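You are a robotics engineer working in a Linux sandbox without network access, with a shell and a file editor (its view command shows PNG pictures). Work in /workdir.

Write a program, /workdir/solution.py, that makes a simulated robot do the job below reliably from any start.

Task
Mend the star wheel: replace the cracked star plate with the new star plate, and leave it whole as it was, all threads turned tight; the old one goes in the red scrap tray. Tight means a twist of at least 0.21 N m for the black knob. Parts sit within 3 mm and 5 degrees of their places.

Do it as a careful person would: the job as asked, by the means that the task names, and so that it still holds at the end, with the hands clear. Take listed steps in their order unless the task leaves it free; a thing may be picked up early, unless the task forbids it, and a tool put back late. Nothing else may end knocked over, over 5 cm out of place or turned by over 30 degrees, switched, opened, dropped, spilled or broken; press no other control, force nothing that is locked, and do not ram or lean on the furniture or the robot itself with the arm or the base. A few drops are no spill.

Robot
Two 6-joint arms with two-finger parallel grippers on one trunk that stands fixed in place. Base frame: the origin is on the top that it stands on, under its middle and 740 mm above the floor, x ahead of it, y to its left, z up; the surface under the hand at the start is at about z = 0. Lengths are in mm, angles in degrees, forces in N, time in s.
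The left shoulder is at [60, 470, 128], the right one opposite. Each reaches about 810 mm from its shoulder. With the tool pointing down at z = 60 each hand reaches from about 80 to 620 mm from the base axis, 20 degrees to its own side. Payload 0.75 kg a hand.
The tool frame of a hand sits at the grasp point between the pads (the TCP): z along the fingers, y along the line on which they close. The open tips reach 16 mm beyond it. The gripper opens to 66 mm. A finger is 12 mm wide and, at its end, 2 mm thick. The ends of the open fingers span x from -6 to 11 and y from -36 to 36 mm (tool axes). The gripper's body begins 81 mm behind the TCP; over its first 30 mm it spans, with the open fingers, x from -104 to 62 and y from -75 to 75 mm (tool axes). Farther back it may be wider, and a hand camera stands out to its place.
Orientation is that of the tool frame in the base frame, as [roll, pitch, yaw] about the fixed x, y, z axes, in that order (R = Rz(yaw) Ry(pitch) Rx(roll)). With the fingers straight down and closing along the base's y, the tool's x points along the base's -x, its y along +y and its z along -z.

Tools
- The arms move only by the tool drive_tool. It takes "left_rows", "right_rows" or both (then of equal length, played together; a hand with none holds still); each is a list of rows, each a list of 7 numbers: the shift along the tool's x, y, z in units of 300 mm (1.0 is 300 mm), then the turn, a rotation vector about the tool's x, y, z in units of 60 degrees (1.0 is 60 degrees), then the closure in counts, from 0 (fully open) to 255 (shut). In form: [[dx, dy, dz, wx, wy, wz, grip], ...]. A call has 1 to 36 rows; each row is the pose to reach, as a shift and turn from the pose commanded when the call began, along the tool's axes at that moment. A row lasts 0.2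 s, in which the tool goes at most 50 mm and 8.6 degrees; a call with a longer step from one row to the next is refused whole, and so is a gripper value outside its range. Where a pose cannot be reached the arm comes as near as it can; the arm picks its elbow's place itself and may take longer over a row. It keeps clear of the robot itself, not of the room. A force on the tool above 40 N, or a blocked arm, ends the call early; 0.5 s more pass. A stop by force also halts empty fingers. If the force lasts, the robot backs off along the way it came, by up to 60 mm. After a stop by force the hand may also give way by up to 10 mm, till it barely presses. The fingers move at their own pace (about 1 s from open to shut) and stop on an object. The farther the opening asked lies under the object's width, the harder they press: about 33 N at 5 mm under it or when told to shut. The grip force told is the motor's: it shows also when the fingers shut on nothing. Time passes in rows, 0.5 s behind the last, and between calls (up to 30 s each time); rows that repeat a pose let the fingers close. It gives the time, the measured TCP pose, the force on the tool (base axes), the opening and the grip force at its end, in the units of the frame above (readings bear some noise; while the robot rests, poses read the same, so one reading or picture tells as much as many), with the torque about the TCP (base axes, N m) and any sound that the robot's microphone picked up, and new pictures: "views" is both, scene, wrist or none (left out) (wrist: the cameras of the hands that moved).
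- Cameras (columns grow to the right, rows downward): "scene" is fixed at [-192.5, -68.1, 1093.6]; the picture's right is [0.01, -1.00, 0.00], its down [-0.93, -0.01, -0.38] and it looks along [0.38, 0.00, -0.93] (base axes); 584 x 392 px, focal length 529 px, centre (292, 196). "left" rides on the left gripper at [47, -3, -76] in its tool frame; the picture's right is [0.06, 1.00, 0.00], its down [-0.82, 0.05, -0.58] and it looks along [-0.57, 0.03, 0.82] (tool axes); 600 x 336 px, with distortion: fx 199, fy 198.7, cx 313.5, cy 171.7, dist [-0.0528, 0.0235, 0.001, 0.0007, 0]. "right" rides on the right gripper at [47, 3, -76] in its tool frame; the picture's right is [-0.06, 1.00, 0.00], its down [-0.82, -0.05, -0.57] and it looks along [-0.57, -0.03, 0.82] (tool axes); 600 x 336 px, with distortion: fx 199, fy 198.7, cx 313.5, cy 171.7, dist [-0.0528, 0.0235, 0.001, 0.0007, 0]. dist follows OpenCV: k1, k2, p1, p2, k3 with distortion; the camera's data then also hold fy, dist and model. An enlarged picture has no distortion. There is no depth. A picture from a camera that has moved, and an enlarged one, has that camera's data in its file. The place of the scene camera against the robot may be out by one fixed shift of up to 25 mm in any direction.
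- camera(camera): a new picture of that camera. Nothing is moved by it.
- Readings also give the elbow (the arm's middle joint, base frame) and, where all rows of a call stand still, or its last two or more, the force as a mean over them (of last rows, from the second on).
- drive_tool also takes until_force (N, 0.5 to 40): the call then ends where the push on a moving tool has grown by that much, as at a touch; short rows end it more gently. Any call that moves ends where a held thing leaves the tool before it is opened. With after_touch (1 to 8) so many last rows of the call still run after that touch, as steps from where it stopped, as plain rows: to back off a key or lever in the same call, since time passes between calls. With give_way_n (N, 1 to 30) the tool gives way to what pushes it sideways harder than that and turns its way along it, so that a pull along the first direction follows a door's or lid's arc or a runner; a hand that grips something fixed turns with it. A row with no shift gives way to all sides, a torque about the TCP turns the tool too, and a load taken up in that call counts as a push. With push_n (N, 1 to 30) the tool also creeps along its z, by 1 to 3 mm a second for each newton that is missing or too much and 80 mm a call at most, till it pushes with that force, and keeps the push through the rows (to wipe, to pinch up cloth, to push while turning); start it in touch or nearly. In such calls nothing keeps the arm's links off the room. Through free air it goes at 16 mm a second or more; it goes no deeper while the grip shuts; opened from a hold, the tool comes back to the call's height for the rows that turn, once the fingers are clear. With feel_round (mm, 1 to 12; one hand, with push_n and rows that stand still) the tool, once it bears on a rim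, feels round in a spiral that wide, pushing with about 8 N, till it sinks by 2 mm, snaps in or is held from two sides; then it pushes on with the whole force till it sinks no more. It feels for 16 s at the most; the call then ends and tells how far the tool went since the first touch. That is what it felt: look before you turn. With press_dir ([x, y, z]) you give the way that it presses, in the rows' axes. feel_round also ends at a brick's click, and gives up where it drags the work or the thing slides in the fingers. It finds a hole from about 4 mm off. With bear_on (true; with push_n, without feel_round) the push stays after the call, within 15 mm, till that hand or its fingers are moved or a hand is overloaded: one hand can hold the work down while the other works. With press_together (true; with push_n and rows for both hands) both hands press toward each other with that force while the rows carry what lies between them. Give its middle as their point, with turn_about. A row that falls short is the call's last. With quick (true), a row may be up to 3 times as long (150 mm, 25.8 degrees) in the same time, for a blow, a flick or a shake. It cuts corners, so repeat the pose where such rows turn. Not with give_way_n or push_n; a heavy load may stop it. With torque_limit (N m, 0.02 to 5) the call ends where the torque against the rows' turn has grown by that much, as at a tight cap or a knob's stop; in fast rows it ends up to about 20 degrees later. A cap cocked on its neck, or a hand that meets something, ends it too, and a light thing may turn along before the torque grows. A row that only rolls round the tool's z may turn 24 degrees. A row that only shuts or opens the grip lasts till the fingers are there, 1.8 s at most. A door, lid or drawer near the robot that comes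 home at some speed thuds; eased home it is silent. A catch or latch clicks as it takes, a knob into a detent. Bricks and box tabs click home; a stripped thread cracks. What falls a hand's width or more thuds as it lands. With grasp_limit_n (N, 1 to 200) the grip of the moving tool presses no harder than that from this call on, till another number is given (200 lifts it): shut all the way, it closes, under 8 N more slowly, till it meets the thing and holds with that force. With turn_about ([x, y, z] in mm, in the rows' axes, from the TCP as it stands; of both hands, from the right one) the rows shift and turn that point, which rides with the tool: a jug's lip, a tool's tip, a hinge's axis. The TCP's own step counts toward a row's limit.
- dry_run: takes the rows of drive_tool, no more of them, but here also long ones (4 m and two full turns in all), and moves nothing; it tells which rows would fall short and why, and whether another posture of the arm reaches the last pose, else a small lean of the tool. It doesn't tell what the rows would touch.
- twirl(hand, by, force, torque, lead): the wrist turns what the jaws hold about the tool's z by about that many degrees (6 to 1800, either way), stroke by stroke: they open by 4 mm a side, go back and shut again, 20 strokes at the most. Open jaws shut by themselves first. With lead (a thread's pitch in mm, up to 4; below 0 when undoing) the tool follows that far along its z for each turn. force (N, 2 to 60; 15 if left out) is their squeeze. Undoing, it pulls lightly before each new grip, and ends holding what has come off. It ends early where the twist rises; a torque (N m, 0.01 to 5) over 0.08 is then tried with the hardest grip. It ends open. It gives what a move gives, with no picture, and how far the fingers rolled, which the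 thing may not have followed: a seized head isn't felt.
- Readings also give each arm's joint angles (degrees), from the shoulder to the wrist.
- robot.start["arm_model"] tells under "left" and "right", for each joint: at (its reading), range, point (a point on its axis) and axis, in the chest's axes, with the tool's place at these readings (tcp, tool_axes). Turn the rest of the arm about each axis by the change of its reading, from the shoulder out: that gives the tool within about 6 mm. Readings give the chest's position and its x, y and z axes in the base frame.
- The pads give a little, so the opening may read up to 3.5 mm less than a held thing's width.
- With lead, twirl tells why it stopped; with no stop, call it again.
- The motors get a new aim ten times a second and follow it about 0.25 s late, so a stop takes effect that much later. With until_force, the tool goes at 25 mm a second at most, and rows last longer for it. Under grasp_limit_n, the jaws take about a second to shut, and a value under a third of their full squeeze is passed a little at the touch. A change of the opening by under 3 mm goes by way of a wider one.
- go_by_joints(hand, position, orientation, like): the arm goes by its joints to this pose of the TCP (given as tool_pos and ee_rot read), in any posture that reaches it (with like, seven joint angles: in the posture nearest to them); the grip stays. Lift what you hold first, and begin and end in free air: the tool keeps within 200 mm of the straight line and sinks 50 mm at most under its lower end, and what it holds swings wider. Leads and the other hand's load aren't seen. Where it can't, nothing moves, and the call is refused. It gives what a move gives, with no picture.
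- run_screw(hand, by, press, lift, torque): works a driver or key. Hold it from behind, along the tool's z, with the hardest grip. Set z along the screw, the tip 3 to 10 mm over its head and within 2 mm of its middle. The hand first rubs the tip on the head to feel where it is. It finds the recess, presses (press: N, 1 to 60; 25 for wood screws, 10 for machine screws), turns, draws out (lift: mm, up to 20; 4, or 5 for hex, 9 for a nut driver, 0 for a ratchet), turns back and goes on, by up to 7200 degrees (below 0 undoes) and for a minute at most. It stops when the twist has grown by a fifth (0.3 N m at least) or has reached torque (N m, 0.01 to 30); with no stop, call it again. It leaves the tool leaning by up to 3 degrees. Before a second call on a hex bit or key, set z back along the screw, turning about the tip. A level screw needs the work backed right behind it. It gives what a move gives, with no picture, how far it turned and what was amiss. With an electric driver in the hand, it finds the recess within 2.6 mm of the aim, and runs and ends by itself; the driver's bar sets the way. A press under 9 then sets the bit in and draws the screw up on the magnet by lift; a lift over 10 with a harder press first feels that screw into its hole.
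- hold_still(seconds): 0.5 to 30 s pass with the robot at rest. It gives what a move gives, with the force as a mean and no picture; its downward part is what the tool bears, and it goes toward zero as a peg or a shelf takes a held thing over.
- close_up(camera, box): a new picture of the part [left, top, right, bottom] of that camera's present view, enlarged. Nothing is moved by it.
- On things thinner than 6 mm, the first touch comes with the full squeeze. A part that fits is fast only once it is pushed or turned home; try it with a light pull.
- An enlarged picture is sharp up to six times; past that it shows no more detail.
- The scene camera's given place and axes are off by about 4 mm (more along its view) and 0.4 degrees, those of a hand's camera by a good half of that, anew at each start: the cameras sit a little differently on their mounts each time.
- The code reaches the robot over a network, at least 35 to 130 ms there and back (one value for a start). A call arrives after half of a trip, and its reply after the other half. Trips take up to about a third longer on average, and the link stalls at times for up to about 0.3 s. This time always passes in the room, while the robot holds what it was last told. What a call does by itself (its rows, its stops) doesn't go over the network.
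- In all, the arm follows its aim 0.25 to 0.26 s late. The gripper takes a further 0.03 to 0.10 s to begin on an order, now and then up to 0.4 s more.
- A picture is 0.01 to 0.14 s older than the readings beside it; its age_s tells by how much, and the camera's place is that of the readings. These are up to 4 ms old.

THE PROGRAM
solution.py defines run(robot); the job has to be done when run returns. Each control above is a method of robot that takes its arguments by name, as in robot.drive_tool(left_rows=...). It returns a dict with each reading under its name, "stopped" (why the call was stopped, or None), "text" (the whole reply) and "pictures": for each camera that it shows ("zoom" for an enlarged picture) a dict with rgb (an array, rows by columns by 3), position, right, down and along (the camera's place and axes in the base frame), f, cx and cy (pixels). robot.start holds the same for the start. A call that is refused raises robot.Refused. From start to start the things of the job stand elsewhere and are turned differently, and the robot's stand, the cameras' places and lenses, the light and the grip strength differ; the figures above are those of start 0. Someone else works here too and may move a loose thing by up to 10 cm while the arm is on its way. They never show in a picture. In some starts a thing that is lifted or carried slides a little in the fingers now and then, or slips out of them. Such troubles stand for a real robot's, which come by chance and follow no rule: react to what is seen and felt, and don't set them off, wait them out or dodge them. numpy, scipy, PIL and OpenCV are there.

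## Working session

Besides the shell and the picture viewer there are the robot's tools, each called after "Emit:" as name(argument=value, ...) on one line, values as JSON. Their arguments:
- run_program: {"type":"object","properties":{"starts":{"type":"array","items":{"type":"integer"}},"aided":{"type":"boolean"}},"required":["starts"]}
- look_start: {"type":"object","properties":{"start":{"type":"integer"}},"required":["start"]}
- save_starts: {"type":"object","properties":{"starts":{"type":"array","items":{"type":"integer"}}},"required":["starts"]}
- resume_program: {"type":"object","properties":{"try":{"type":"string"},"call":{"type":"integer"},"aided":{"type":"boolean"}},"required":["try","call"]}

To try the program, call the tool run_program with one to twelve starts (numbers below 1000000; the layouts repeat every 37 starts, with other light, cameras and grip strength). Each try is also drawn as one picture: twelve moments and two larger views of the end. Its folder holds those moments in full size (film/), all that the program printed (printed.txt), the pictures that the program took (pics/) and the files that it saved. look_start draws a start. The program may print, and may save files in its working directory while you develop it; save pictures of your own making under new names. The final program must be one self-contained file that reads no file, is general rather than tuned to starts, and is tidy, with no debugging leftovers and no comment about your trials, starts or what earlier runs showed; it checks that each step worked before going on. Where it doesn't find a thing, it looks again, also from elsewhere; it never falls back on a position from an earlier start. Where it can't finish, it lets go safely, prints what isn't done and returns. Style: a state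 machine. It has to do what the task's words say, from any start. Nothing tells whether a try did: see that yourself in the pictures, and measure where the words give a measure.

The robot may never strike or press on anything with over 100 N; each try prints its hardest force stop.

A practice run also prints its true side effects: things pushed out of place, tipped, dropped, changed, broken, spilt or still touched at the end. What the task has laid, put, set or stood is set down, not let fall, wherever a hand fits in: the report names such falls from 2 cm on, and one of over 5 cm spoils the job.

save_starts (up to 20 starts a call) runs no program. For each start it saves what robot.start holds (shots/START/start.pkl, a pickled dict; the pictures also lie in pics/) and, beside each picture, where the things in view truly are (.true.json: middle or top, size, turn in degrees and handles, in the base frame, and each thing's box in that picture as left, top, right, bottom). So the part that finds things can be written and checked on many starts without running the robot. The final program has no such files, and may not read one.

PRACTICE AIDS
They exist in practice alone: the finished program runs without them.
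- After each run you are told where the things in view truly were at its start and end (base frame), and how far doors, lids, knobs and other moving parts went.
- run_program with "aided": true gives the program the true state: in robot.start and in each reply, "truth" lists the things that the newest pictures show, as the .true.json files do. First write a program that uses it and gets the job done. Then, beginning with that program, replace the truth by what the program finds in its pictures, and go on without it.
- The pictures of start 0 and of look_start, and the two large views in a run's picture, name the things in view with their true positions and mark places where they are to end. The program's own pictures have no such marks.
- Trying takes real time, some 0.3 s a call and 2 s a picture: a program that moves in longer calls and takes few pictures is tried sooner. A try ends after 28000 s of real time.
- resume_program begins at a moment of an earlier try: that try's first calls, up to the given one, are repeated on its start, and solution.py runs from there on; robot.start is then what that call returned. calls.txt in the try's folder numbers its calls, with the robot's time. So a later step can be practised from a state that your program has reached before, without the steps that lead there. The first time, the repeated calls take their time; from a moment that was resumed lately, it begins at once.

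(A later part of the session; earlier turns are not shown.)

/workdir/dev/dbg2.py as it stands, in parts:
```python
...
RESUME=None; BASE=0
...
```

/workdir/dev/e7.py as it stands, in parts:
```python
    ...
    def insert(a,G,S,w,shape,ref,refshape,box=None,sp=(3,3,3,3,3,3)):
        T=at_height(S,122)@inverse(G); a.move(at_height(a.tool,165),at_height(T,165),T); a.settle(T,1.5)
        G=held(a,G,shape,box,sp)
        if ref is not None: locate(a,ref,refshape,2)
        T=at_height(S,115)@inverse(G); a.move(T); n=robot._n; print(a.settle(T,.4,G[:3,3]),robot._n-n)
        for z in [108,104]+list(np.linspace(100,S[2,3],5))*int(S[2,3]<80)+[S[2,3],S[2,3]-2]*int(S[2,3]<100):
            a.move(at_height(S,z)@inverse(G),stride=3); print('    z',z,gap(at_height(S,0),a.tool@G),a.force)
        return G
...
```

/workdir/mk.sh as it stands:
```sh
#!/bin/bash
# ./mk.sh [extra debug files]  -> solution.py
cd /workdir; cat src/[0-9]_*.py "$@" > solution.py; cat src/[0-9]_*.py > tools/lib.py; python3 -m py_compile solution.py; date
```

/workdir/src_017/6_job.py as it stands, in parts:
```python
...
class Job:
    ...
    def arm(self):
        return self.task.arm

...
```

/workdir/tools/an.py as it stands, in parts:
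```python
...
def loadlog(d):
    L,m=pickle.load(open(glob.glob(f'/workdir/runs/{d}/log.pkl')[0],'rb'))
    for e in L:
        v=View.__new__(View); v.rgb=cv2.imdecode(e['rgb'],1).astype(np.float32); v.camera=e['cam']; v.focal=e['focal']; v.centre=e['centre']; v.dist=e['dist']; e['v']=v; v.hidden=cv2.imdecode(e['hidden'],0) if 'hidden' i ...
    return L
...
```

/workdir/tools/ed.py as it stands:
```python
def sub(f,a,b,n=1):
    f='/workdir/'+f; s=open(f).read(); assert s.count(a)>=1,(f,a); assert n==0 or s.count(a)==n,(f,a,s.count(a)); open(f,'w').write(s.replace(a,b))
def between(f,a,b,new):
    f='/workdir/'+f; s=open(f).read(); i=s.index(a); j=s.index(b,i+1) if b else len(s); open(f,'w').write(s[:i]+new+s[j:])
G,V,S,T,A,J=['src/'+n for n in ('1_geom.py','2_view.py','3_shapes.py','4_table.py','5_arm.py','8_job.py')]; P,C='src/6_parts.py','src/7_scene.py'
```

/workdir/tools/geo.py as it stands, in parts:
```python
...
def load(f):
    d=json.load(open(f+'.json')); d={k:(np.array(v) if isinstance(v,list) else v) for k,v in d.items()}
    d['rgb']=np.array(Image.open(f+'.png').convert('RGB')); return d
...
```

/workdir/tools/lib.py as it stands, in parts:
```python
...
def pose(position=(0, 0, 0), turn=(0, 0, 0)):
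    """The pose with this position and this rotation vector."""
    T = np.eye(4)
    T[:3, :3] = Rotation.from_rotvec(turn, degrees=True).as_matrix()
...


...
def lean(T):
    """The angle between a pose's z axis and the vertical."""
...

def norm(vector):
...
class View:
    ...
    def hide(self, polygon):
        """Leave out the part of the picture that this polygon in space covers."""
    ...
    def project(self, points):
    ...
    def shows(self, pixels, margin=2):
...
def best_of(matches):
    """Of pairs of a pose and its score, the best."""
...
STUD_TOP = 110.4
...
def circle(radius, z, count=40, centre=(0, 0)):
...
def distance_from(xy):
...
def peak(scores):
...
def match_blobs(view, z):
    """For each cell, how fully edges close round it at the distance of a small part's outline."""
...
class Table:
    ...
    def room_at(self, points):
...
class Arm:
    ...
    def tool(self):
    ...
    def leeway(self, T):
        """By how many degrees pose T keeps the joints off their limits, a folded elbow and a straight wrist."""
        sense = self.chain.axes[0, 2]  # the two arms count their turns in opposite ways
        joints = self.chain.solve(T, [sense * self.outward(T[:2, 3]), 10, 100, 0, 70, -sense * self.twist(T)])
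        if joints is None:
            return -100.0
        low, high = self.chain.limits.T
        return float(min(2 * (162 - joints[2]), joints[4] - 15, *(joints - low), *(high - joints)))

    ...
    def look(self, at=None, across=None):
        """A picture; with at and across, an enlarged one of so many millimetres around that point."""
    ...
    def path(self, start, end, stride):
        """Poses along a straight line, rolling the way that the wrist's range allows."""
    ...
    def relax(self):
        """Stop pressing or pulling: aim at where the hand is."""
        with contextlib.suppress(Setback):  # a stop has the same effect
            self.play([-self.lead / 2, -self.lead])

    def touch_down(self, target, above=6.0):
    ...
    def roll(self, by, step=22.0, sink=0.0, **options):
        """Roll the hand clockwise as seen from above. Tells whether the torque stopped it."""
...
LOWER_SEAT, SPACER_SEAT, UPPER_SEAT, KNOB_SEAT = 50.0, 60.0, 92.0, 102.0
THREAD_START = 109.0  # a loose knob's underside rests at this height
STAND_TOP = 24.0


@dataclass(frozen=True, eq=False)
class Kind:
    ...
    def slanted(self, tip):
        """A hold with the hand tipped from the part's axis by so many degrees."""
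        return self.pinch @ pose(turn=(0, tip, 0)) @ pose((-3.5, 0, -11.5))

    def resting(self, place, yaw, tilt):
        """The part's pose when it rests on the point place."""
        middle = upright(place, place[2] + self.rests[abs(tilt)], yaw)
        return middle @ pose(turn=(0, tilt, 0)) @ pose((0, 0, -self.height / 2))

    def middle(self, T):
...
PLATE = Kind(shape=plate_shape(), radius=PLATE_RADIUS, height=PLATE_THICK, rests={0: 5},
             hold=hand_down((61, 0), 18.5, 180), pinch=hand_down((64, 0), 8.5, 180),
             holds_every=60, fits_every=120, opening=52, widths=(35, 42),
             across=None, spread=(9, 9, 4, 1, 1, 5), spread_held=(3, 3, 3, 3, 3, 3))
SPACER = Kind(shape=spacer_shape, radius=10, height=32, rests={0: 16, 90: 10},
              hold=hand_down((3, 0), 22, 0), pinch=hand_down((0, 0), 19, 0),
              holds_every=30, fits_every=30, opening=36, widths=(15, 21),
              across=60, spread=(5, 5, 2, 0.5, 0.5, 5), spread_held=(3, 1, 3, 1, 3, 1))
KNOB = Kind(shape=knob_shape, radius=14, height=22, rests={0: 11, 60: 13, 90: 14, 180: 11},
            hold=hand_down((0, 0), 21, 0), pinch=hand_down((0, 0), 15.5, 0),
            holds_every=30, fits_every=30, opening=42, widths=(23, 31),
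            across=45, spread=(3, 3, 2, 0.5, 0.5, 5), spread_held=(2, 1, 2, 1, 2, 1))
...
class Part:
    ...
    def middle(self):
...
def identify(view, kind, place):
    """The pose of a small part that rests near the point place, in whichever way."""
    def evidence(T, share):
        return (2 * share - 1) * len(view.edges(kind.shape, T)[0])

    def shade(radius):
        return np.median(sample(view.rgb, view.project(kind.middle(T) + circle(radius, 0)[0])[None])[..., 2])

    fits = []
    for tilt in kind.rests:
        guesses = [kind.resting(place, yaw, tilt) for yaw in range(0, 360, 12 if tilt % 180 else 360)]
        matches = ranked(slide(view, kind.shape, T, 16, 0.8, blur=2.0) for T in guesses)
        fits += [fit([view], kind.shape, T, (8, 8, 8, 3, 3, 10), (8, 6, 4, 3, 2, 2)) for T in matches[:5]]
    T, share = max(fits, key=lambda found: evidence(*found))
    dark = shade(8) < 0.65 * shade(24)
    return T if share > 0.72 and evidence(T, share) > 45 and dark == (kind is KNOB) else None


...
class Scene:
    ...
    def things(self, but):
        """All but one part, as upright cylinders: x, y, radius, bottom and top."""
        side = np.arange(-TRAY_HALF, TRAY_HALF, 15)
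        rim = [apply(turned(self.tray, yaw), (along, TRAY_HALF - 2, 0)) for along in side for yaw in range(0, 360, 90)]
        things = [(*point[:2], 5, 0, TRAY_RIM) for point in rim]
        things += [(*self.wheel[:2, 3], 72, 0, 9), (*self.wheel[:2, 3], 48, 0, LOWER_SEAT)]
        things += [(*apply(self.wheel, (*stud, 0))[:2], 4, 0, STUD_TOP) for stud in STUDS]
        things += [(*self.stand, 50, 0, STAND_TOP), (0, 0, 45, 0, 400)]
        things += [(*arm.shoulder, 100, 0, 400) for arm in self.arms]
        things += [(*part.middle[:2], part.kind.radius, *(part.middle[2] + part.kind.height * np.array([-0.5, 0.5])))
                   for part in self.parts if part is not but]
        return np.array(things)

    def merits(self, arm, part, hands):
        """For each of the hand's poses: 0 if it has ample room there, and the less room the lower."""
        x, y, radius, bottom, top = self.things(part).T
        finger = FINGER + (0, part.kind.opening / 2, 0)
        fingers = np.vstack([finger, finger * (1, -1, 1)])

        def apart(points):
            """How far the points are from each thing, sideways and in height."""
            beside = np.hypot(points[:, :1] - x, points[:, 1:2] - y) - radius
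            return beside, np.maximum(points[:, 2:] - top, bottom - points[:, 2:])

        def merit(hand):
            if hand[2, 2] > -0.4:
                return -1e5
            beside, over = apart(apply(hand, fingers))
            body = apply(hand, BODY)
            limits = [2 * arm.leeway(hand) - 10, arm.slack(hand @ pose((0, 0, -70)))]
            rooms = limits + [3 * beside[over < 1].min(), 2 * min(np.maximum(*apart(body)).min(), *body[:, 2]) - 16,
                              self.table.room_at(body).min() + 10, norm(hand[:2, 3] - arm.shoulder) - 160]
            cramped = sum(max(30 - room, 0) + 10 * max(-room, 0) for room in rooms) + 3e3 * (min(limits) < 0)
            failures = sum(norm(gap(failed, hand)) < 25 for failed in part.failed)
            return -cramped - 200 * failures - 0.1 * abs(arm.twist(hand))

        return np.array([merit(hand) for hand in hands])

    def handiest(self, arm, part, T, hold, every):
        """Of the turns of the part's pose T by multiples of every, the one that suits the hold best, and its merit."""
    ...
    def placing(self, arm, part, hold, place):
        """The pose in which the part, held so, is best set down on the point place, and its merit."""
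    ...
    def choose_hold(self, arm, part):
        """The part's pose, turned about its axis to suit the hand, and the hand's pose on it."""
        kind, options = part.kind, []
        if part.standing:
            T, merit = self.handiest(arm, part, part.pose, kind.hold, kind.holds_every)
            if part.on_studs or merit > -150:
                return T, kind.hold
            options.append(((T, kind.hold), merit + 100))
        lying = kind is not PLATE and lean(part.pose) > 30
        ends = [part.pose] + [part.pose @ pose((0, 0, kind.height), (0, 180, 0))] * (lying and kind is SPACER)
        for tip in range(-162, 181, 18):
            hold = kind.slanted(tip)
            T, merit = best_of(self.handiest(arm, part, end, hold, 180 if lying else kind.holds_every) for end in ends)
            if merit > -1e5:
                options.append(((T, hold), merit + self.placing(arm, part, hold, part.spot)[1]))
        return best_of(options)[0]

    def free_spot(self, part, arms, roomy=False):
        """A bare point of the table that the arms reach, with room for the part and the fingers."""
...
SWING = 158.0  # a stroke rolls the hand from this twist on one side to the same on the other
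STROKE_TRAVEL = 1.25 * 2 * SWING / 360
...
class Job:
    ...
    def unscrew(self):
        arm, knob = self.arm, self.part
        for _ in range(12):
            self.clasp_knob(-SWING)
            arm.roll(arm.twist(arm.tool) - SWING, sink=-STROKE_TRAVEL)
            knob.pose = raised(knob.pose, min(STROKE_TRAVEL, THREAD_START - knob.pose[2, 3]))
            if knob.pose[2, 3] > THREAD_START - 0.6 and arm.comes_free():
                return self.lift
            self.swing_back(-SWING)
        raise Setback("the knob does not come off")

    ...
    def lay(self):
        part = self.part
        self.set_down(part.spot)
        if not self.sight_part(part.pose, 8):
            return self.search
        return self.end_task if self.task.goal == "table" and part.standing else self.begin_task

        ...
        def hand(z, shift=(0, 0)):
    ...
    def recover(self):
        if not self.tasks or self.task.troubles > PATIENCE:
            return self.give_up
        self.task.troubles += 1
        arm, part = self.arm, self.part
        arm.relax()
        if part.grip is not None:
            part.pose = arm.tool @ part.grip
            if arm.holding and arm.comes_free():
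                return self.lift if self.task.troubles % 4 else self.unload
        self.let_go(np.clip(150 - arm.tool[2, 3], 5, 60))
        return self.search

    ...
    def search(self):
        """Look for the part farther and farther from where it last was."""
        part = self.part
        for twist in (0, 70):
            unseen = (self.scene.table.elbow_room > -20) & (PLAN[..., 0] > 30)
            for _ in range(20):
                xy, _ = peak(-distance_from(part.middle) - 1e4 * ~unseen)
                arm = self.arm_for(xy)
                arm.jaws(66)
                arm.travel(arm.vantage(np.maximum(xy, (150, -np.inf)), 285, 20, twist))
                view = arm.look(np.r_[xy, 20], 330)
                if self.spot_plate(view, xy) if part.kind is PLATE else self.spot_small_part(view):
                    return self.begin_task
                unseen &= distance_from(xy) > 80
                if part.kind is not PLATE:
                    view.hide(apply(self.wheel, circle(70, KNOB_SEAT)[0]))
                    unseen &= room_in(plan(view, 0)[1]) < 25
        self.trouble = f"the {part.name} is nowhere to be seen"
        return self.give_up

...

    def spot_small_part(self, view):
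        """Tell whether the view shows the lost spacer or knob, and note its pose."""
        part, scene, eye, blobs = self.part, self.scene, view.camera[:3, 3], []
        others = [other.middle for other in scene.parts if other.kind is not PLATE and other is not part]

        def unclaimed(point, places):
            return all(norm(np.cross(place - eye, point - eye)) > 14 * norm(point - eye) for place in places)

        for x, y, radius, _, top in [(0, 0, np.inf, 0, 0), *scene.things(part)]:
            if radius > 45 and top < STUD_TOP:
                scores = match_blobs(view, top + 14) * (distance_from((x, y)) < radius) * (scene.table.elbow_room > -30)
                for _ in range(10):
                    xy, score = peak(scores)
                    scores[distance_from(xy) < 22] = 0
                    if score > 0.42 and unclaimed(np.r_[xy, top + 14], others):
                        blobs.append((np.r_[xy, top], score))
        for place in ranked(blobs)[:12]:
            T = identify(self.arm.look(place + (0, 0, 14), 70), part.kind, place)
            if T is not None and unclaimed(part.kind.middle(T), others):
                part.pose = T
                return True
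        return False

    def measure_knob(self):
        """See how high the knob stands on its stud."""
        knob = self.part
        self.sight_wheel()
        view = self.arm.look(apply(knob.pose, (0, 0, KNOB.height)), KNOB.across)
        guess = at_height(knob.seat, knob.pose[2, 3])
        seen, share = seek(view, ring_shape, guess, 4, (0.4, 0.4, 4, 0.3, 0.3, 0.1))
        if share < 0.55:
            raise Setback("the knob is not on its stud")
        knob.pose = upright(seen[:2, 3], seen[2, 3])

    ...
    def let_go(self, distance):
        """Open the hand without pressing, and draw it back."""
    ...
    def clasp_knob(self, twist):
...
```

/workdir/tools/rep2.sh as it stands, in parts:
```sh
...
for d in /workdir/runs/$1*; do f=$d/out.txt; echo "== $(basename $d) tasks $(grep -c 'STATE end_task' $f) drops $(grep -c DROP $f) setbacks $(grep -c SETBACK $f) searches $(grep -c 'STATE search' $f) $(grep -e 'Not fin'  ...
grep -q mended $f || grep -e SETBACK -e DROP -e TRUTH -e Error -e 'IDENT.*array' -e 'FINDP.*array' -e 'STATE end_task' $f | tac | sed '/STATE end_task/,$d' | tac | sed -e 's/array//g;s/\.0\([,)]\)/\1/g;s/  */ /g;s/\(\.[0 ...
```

```bash
cd /workdir && python3 - <<'E'
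import sys; sys.path.insert(0,'tools')
from ed import *
sub(P,'''    def resting(self''','''    def endwise(self):
        """A hold by both ends, for a part that has rolled against something."""
        return pose((0, 0, self.height / 2), np.full(3, 120 / np.sqrt(3))) @ pose(-FINGER_END)

    def resting(self''')
sub(P,'pose((-3.5, 0, -11.5))','pose(-FINGER_END)')
sub(P,'''STAND_TOP = 24.0
''','''STAND_TOP = 24.0
FINGER_END = np.array([3.5, 0, 11.5])  # the point of the tool at which the fingers' ends pinch
''')
sub(P,'opening=36, widths=(15, 21)','opening=42, widths=(15, 33)'); sub(P,'widths=(23, 31)','widths=(19, 31)')
sub(P,'evidence(T, share) > 45 and','evidence(T, share) > (45 if dark else 60) and')
sub(C,'''        things += [(*arm.shoulder, 100, 0, 400) for arm in self.arms]
''','''        things += [(*arm.shoulder, radius, 0, top) for arm in self.arms for radius, top in ((97, 60), (70, 400))]
''')
sub(C,'''                              self.table.room_at(body).min() + 10, norm(hand[:2, 3] - arm.shoulder) - 160]''','''                              self.table.room_at(body).min() + 10]''')
sub(C,'''        for tip in range(-162, 181, 18):
            hold = kind.slanted(tip)
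            T, merit = best_of(self.handiest(arm, part, end, hold, 180 if lying else kind.holds_every) for end in ends)
''','''        holds = [(kind.slanted(tip), 180 if lying else kind.holds_every) for tip in range(-162, 181, 18)]
        for hold, every in holds + [(kind.endwise(), 15)] * (lying and lean(part.pose) > 75):
            T, merit = best_of(self.handiest(arm, part, end, hold, every) for end in ends)
''')
sub(A,'2 * (162 - joints[2])','2 * (164 - joints[2])')
sub(J,'''        for _ in range(12):
            self.clasp_knob(-SWING)
            arm.roll(arm.twist(arm.tool) - SWING, sink=-STROKE_TRAVEL)
''','''        for stroke in range(12):
            self.clasp_knob(-SWING)
            if stroke or knob.pose[2, 3] < THREAD_START - 0.6:
                guard = {"torque_limit": 0.3} if knob.pose[2, 3] > KNOB_SEAT + 3 else {}
                arm.roll(arm.twist(arm.tool) - SWING, sink=-STROKE_TRAVEL, **guard)
''')
sub(J,'''        self.let_go(np.clip(150 - arm.tool[2, 3], 5, 60))
''','''        with contextlib.suppress(Setback):
            self.let_go(np.clip(150 - arm.tool[2, 3], 5, 60))
''')
sub(J,'''        part = self.part
        for twist in (0, 70):''','''        part, tried = self.part, []
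        for twist in (0, 70):''')
sub(J,'285, 20, twist','305, 20, twist'); sub(J,'self.spot_small_part(view):','self.spot_small_part(view, tried):')
between(J,'    def spot_small_part','    def measure_knob','''    def spot_small_part(self, view, tried):
        """Tell whether the view shows the lost spacer or knob, and note its pose."""
        part, scene, eye = self.part, self.scene, view.camera[:3, 3]
        others = [other.middle for other in scene.parts if other.kind is not PLATE and other is not part]

        def open_lead(point):
            return (all(norm(np.cross(other - eye, point - eye)) > 14 * norm(point - eye) for other in others)
                    and sum(norm(hand[:3, 3] - point) < 30 for hand in part.failed) < 5)

        leads = [(place, score - 0.15 * sum(norm(place - old) < 12 for old in tried))
                 for place, score in scene.leads(view, part) if open_lead(place + (0, 0, 14))]
        for place in ranked(lead for lead in leads if lead[1] > 0.32)[:14]:
            tried.append(place)
            T = identify(self.arm.look(place + (0, 0, 14), 70), part.kind, place)
            if T is not None and open_lead(part.kind.middle(T)):
                part.pose = T
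                return True
        return False

''')
sub(C,'''    def merits(self''','''    def leads(self, view, part):
        """Points of the table, or of things on it, on which the view may show a small part, with their scores."""
        view = copy.deepcopy(view)
        leads = [(part.seat[:3, 3], 0.9 * view.shows(view.project(part.seat[:3, 3])))]
        supports = [(top, (x, y), radius) for x, y, radius, _, top in self.things(part) if radius > 45 and top < STUD_TOP]
        for top, centre, radius in sorted(supports, reverse=True) + [(0, (0, 0), np.inf)]:
            scores = match_blobs(view, top + 14) * (distance_from(centre) < radius) * (self.table.elbow_room > -30)
            while (best := peak(scores))[1] > 0.3:
                leads.append((np.r_[best[0], top], best[1]))
                scores[distance_from(best[0]) < 22] = 0
            view.hide(circle(40, top, centre=centre)[0])
        return leads

    def merits(self''')
E
cat > /tmp/t.py <<'E'
import sys; sys.path.insert(0,'/workdir/tools')
from an import *
import lib,zlib,io,time
def state(d,n):
    sh=dict(rb=None,PLATE=PLATE,SPACER=SPACER,KNOB=KNOB,PH=PLATE.hold,SH=SPACER.hold,KH=KNOB.hold,Arm=Arm,Chain=Chain,Part=Part,Task=Task,Scene=Scene,Table=Table)
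    class Up(pickle.Unpickler):
        def persistent_load(self,k): return sh[k]
    ns=sorted(int(f.split('_')[-1][:-2]) for f in glob.glob(f'/workdir/runs/{d}/state_*.z')); n=[x for x in ns if x>=n][0]
    j=Job.__new__(Job); j.__dict__,name=Up(io.BytesIO(zlib.decompress(open(f'/workdir/runs/{d}/state_{n}.z','rb').read()))).load(); print(d,n,name); return j,n
if __name__=='__main__':
  for d,n,p in (('020_start12',386,(190,264)),('020_start20',355,(107,69)),('020_start13',623,(125,103))):
    j,n=state(d,n); L=loadlog(d)
    for e in [e for e in L if e['by']=='search' and e['n']>n][:4]:
        t=time.time(); l=sorted(j.scene.leads(e['v'],j.part),key=lambda l:-l[1]); print('  ',len(l),[(i,x[0],round(x[1],2)) for i,x in enumerate(l) if norm(x[0][:2]-p)<14],round(time.time()-t,1))
  for d,n in (('020_start5',700),('020_start13',790),('020_start7',380),('020_start2',520)):
    j,n=state(d,n); sc,a,p=j.scene,j.arm,j.part; p.failed=(); p.spot=sc.free_spot(p,[a,a],True)
    T,h=sc.choose_hold(a,p); H=T@h; pl2,m2=sc.placing(a,p,h,p.spot)
    print('  ',p.name,p.middle,'axis',T[:3,2],'z',H[:3,2],'y',H[:3,1],'merit',round(sc.merits(a,p,[H])[0]),'-> tilt',round(np.degrees(np.arccos(pl2[2,2]))),round(m2))
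E
./mk.sh dev/dbg2.py; cp /tmp/t.py tools/st.py; python3 tools/st.py
```

```text
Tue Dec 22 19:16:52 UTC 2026
020_start12 392 search
   26 [(21, array([194., 262.,   0.]), 0.38)] 0.8
   30 [(23, array([192., 264.,   0.]), 0.34)] 0.8
   29 [(22, array([180., 264.,   0.]), 0.37)] 0.8
   25 [(9, array([198., 262.,   0.]), 0.41)] 0.8
020_start20 361 search
   29 [(0, array([107.84,  69.57,  60.  ]), np.float64(0.9)), (15, array([112.,  68.,  60.]), 0.51)] 0.8
   20 [(0, array([107.84,  69.57,  60.  ]), np.float64(0.9)), (12, array([110.,  66.,  60.]), 0.38)] 0.7
   35 [(0, array([107.84,  69.57,  60.  ]), np.float64(0.9)), (15, array([104.,  66.,  60.]), 0.5)] 0.8
020_start13 629 search
   25 [] 0.8
   22 [] 0.7
   24 [] 0.7
   26 [(19, array([126.  ,  90.  ,  59.76]), 0.37)] 0.8
020_start5 778 begin_task
   spacer [191.14 521.96   3.66] axis [-0.47  0.88  0.06] z [ 0.37 -0.68 -0.63] y [0.88 0.47 0.  ] merit -276 -> tilt 0 -11
020_start13 811 begin_task
   spacer [124.07  98.04  16.92] axis [-0.21  0.98 -0.03] z [ 0.07 -0.32 -0.94] y [0.98 0.21 0.  ] merit -752 -> tilt 90 -310
020_start7 406 begin_task
   knob [320.05   2.29  10.44] axis [ 0.86 -0.51  0.05] z [ 0.72 -0.42 -0.55] y [ 0.51  0.86 -0.  ] merit -377 -> tilt 90 -321
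020_start2 533 begin_task
   spacer [157.9  482.45   9.18] axis [ 0.26  0.96 -0.  ] z [-0.48  0.13 -0.87] y [ 0.26  0.96 -0.  ] merit -410 -> tilt 90 -281
```

```bash
cd /workdir && python3 - <<'E'
import sys; sys.path.insert(0,'tools')
from ed import *
sub(J,'lead[1] > 0.32)[:14]','lead[1] > 0.32)[:30]')
E
cat > tools/resume.py <<'E'
# python3 tools/resume.py NTASKS RUN:N RUN:N ... -> dev/res.py ; resume_program at call N-1; picks the state by the clock
import sys,base64
S={}
for a in sys.argv[2:]:
    d,n=a.split(':'); n=int(n)
    clock=float([l for l in open(f'/workdir/runs/{d}/calls.txt') if l.split()[0]==str(n-1)][0].split()[1])
    S[clock]=(n,base64.b64encode(open(f'/workdir/runs/{d}/state_{n}.z','rb').read()).decode())
open('/workdir/dev/res.py','w').write(f'''
import base64
STATES={S!r}
_run0=_run; _hook0=hook; ENDS=[]
class Done(Exception): pass
def hook(job,name):
    if name=='end_task':
        ENDS.append(1)
        if len(ENDS)>={sys.argv[1]}: raise Done
    _hook0(job,name)
def _run(robot):
    global BASE,RESUME
    BASE,b=STATES[min(STATES,key=lambda c:abs(c-robot.start['clock']))]; RESUME=base64.b64decode(b)
    try: _run0(robot)
    except Done: print('mended (partial)')
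''')
E
python3 tools/resume.py 1 020_start5:778 020_start13:811 020_start7:406 020_start12:392 020_start20:361; ./mk.sh dev/dbg2.py dev/res.py; ls -la solution.py
```

```text
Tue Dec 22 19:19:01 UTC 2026
-rw-r--r-- 1 agent agent 6208642 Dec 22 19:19 solution.py
```

Emit:
resume_program(try="020_start12", call=391, aided=true)

```text
start 12: the program ran to its end; ended at 638 s after 56 calls; force stops 0; side effects: none; picture: runs/025_start12/film.png
truly, at the start (base frame, mm): new star plate middle [231.0, 347.0, 29.0], turned -42.0 degrees; blue star plate middle [175.0, 50.0, 97.0], turned -90.0 degrees; black knob middle [211.0, 50.0, 113.0], turned -90.0 degrees; black knob middle [157.0, 81.0, 113.0], turned -90.0 degrees; black knob middle [157.0, 19.0, 113.0], turned -90.0 degrees; cracked star plate middle [175.0, 50.0, 55.0], turned -90.0 degrees; red scrap tray top [205.0, -240.0, 4.0], turned 180.0 degrees; star wheel leaflet middle [485.0, 161.0, 133.0], turned -84.0 degrees; plate stand middle [231.0, 347.0, 12.0], turned -62.0 degrees; red scrap tray middle [205.0, -240.0, 14.0], turned -90.0 degrees; paper towel roll middle [535.0, 580.0, 115.0], turned -90.0 degrees
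truly, at the end (base frame, mm): new star plate middle [242.0, 357.0, 29.0], turned -37.0 degrees; blue star plate middle [268.0, 525.0, 5.0], turned -134.0 degrees; spacer middle [211.0, 50.0, 76.0], turned -90.0 degrees; spacer middle [157.0, 81.0, 76.0], turned -90.0 degrees; spacer middle [429.0, 437.0, 16.0], turned 83.0 degrees; black knob middle [382.0, 496.0, 11.0], turned -132.0 degrees; black knob middle [309.0, 226.0, 11.0], turned 4.0 degrees; black knob middle [354.0, 446.0, 11.0], turned -117.0 degrees; cracked star plate middle [175.0, 50.0, 55.0], turned -90.0 degrees; red scrap tray top [205.0, -240.0, 4.0], turned 180.0 degrees; paper towel roll middle [535.0, 580.0, 115.0], turned -90.0 degrees; plate stand middle [231.0, 347.0, 12.0], turned -62.0 degrees; star wheel leaflet middle [485.0, 161.0, 133.0], turned -84.0 degrees; red scrap tray middle [205.0, -240.0, 14.0], turned -90.0 degrees; masking tape middle [535.0, -450.0, 13.0], turned -90.0 degrees
```

Emit:
resume_program(try="020_start7", call=405, aided=true)

```text
start 7: the program ran to its end; ended at 1092 s after 306 calls; force stops 6, the hardest at 48 N; side effects: none; picture: runs/026_start7/film.png
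truly, at the start (base frame, mm): new star plate middle [109.0, 277.0, 29.0], turned -83.0 degrees; blue star plate middle [175.0, 50.0, 97.0], turned -90.0 degrees; black knob middle [211.0, 50.0, 113.0], turned -90.0 degrees; black knob middle [157.0, 81.0, 113.0], turned -90.0 degrees; black knob middle [157.0, 19.0, 113.0], turned -90.0 degrees; cracked star plate middle [175.0, 50.0, 55.0], turned -90.0 degrees; red scrap tray top [205.0, -240.0, 4.0], turned -180.0 degrees; star wheel leaflet middle [425.0, 113.0, 133.0], turned -83.0 degrees; plate stand middle [109.0, 277.0, 12.0], turned -103.0 degrees; masking tape middle [535.0, -450.0, 13.0], turned -90.0 degrees; red scrap tray middle [205.0, -240.0, 14.0], turned -90.0 degrees; paper towel roll middle [535.0, 580.0, 115.0], turned -90.0 degrees
truly, at the end (base frame, mm): new star plate middle [109.0, 278.0, 29.0], turned -83.0 degrees; blue star plate middle [175.0, 50.0, 97.0], turned -90.0 degrees; black knob middle [400.0, 609.0, 14.0], turned 76.0 degrees; black knob middle [317.0, 557.0, 11.0], turned -103.0 degrees; cracked star plate middle [175.0, 50.0, 55.0], turned -90.0 degrees; red scrap tray top [205.0, -240.0, 4.0], turned -180.0 degrees; red scrap tray middle [205.0, -240.0, 14.0], turned -90.0 degrees; plate stand middle [109.0, 277.0, 12.0], turned -103.0 degrees; paper towel roll middle [564.0, 599.0, 115.0], turned -105.0 degrees; masking tape middle [535.0, -450.0, 13.0], turned -90.0 degrees; star wheel leaflet middle [425.0, 113.0, 133.0], turned -83.0 degrees
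```

Emit:
resume_program(try="020_start5", call=777, aided=true)

```text
start 5: the program ran to its end; ended at 1271 s after 180 calls; force stops 0; side effects: none; picture: runs/027_start5/film.png
truly, at the start (base frame, mm): new star plate middle [166.0, 215.0, 29.0], turned -95.0 degrees; blue star plate middle [175.0, 50.0, 97.0], turned -90.0 degrees; spacer middle [211.0, 50.0, 76.0], turned -90.0 degrees; spacer middle [157.0, 81.0, 76.0], turned -90.0 degrees; spacer middle [157.0, 19.0, 76.0], turned -90.0 degrees; black knob middle [211.0, 50.0, 113.0], turned -90.0 degrees; black knob middle [157.0, 81.0, 113.0], turned -90.0 degrees; black knob middle [157.0, 19.0, 113.0], turned -90.0 degrees; cracked star plate middle [175.0, 50.0, 55.0], turned -90.0 degrees; red scrap tray top [205.0, -240.0, 4.0], turned 180.0 degrees; star wheel leaflet middle [488.0, 74.0, 133.0], turned -87.0 degrees; plate stand middle [166.0, 215.0, 12.0], turned -115.0 degrees; red scrap tray middle [205.0, -240.0, 14.0], turned -90.0 degrees
truly, at the end (base frame, mm): new star plate middle [175.0, 49.0, 55.0], turned -90.0 degrees; blue star plate middle [263.0, 378.0, 5.0], turned -119.0 degrees; spacer middle [211.0, 49.0, 76.0], turned 23.0 degrees; spacer middle [157.0, 81.0, 76.0], turned -90.0 degrees; spacer middle [156.0, 18.0, 76.0], turned -67.0 degrees; black knob middle [246.0, 499.0, 11.0], turned -123.0 degrees; black knob middle [230.0, 550.0, 11.0], turned -102.0 degrees; black knob middle [437.0, 411.0, 11.0], turned 142.0 degrees; cracked star plate middle [203.0, -237.0, 9.0], turned -89.0 degrees; red scrap tray top [205.0, -240.0, 4.0], turned 180.0 degrees; plate stand middle [166.0, 215.0, 12.0], turned -115.0 degrees; red scrap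 tray middle [205.0, -240.0, 14.0], turned -90.0 degrees; star wheel leaflet middle [488.0, 74.0, 133.0], turned -87.0 degrees; masking tape middle [535.0, -450.0, 13.0], turned -90.0 degrees
```

```bash
cd /workdir && for r in 025 026 027; do echo == $r; grep -e SETBACK -e TRUTH -e 'STATE pick' -e 'STATE lay' -e 'IDENT.*array' -e Error -e 'Not fin' -e 'seek.*sight_\(part\|load\)' runs/${r}_*/out.txt | sed -e 's/array//g;s/\.0\([,)]\)/\1/g;s/  */ /g;s/\(\.[0-9]\)[0-9]/\1/g;s/stopped in row [0-9]* (left hand): the force on the tool//;s/\[[^]]*\] ->//;s/_shape//' | cut -c1-110 | head -38; done
```

```text
== 025
 TRUTH spacer {(190, 264, 9): 90} last [261.5 338.4 158.9]
 IDENT 19 [186. 264. 0.] (([191.7, 265.9, 8.0]), 90) 0.5
STATE pick 28 spacer to the table (([191.7, 265.9, 8.0]), 90, 'hold', 36)
 seek 21 sight_part spacer 0.8  [206.3 261.0 8.4] 89.8
 seek 22 sight_part spacer 0.7  [208.9 260.0 7.7] 89.7
 seek 23 sight_load spacer 0.9  [-4.8 0.1 25.2] 35.5
STATE lay 40 spacer to the table [434. 440. 0.] 
 seek 24 sight_load spacer 0.8  [-5.0 -0.0 26.4 ] 34.5
 seek 25 sight_part spacer 0.8  [433.6 437.3 -2.9] 0.2
== 026
STATE pick 4 knob to the table (([320.0, 2.2, 10.4]), 87, 'hold', 144)
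SETBACK 5  passed its limit at 48 ['pick', 'travel', 'move']
 TRUTH knob {(314, 5, 14): 90, (317, 557, 11): 0} last [320.0 2.2 10.4]
 IDENT 2 [322. 6. 0.] (([319.6, 2.7, 9.9]), 90) 1.0
STATE pick 17 knob to the table (([319.6, 2.7, 9.9]), 90, 'hold', 108)
 seek 4 sight_part knob 0.6  [308.4 10.0 13.6] 89.7
 seek 5 sight_part knob 0.8  [308.6 10. 13.5] 89.9
SETBACK 24  changed by as much as w ['pick', 'move', 'follow']
 TRUTH knob {(314, 5, 14): 90, (317, 557, 11): 0} last [317.9 4.0 13.6 ]
 IDENT 7 [322. 4. 0.] (([319.4, 2.8, 10.2]), 89) 1.3
STATE pick 36 knob to the table (([319.4, 2.8, 10.2]), 89, 'hold', 90)
 seek 9 sight_part knob 0.7  [307.8 11.5 12.2] 89.5
 seek 10 sight_part knob 0.8  [307.7 11.0 11.2] 89.6
 seek 11 sight_load knob 0.8  [ 2.7 -11.0 12.8] 89.7
STATE lay 49 knob to the table [406. 614. 0.] 
 seek 12 sight_load knob 0.8  [ 2.6 -10.9 19.1] 89.9
 seek 13 sight_part knob 0.9  [397.1 616.5 11.6] 89.7
STATE pick 68 knob to the table (([407.7, 613.7, 11.6]), 90, 'hold', 54)
SETBACK 69  passed its limit at 40 ['pick', 'travel', 'move']
 TRUTH knob {(400, 609, 14): 90, (317, 557, 11): 0} last [407.7 613.7 11.6]
 IDENT 16 [410. 614. 0.] (([409.1, 615.0, 7.4]), 90) 1.0
STATE pick 81 knob to the table (([409.1, 615.0, 7.4]), 90, 'hold', 36)
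SETBACK 82  passed its limit at 40 ['pick', 'travel', 'move']
 TRUTH knob {(400, 609, 14): 90, (317, 557, 11): 0} last [409.1 615.0 7.4]
 IDENT 19 [410. 614. 0.] (([409.2, 614.6, 7.5]), 90) 0.9
STATE pick 94 knob to the table (([409.2, 614.6, 7.5]), 90, 'hold', 54)
SETBACK 95  passed its limit at 40 ['pick', 'travel', 'move']
 TRUTH knob {(400, 609, 14): 90, (317, 557, 11): 0} last [409.2 614.6 7.5]
 IDENT 22 [410. 614. 0.] (([408.9, 614.5, 7.3]), 90) 1.0
STATE pick 107 knob to the table (([408.9, 614.5, 7.3]), 90, 'hold', 36)
SETBACK 108  passed its limit at 40 ['pick', 'travel', 'move']
 TRUTH knob {(400, 609, 14): 90, (317, 557, 11): 0} last [408.9 614.5 7.3]
 IDENT 25 [410. 614. 0.] (([409.4, 614.8, 7.9]), 90) 1.0
STATE pick 120 knob to the table (([409.4, 614.8, 7.9]), 90, 'hold', 90)
 seek 27 sight_part knob 0.9  [398.2 616.8 10.2] 89.9
SETBACK 123  passed its limit at 40 ['pick', 'move', 'follow']
 TRUTH knob {(400, 609, 14): 90, (317, 557, 11): 0} last [408.9 614.1 10.2]
 IDENT 90 [270. 556. 0.] (([274.1, 567.9, 13.3]), 1) 1.5
== 027
STATE pick 4 spacer to the wheel (([191.1, 521.9, 3.6]), 87, 'hold', 36)
 seek 1 sight_part spacer 0.3  [203.1 498.8 4.1] 86.7
 TRUTH spacer {(193, 522, 9): 90} last [191.1 521.9 3.6]
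 IDENT 14 [186. 520. 0.] (([189.6, 519.2, 6.9]), 90) 0.4
STATE pick 27 spacer to the wheel (([189.6, 519.2, 6.9]), 90, 'hold', 54)
 seek 16 sight_part spacer 0.8  [181.5 536.1 9.2] 89.5
 seek 17 sight_part spacer 0.9  [181.8 535.8 9.3] 89.4
SETBACK 32 the hand fell short ['pick', 'move', 'follow']
 TRUTH spacer {(193, 522, 9): 90} last [189.2 521.7 9.5]
 IDENT 20 [184. 520. 0.] (([189.1, 520.0, 7.3]), 90) 0.5
STATE pick 45 spacer to the wheel (([189.1, 520.0, 7.3]), 90, 'hold', 54)
 seek 22 sight_part spacer 0.9  [181.6 536.3 8.8] 89.6
 seek 23 sight_part spacer 0.9  [181.5 535.7 9.6] 89.3
SETBACK 50 the hand fell short ['pick', 'move', 'follow']
 TRUTH spacer {(193, 522, 9): 90} last [189. 521.6 9.8]
 IDENT 26 [186. 520. 0.] (([189.7, 519.6, 7.7]), 88) 0.4
STATE pick 63 spacer to the wheel (([189.7, 519.6, 7.7]), 92, 'hold', 90)
 seek 28 sight_part spacer 0.9  [197.1 505.0 10.8] 87.9
 seek 29 sight_part spacer 0.9  [197.4 505.4 10.3] 88.2
 seek 30 sight_load spacer 0.9  [ 3.8 -15.9 13. ] 89.6
STATE lay 76 spacer to the wheel [376. 592. 0.] 
 seek 31 sight_load spacer 0.9  [ 3.5 -15.7 13.5] 89.5
 seek 32 sight_part spacer 0.9  [383.4 607.7 10.2] 90.0
STATE pick 90 spacer to the wheel (([379.4 , 592.2, 10.3 ]), 90, 'hold', 54)
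 seek 34 sight_part spacer 0.9  [383.4 609.4 8.6 ] 89.8
 seek 35 sight_part spacer 0.9  [383.6 609.6 9.4] 89.7
 seek 36 sight_load spacer 1.0  [17.7 0.0 23.9] 53.9
STATE lay 104 spacer to the wheel [376. 592. 0.] 
 seek 37 sight_load spacer 1.0  [17.9 0.0 23.7] 54.0
 seek 38 sight_part spacer 0.9  [376.0 595.0 1.0] 0.9
STATE pick 117 spacer to the wheel (([376.1 , 594.8 , 17.0]), 1, 'hold', 0)
 seek 39 sight_part spacer 0.9  [375.5 591.5 0.8 ] 0.0
 seek 40 sight_part spacer 0.9  [375.3 591.8 1.0] 0.2
 seek 41 sight_load spacer 0.9  [ 3.6 0.1 22.3] 0.7
 seek 42 sight_load spacer 0.9  [ 3.6 0.1 22.2] 0.5
 seek 44 sight_load spacer 0.9  [ 3.6 0.0 22.3] 0.5
 seek 45 sight_load spacer 0.9  [ 3.6 0.1 22.2] 0.4
 seek 47 sight_load spacer 0.9  [ 3.5 0.0 22.5] 0.6
```

```bash
cd /workdir && wc -l src/*.py && ls
```

```text
   92 src/1_geom.py
  166 src/2_view.py
  156 src/3_shapes.py
  153 src/4_table.py
  293 src/5_arm.py
  122 src/6_parts.py
  136 src/7_scene.py
  591 src/8_job.py
 1709 total
__pycache__
dev
mk.sh
pics
runs
shots
solution.py
src
src_017
start0
tools
```

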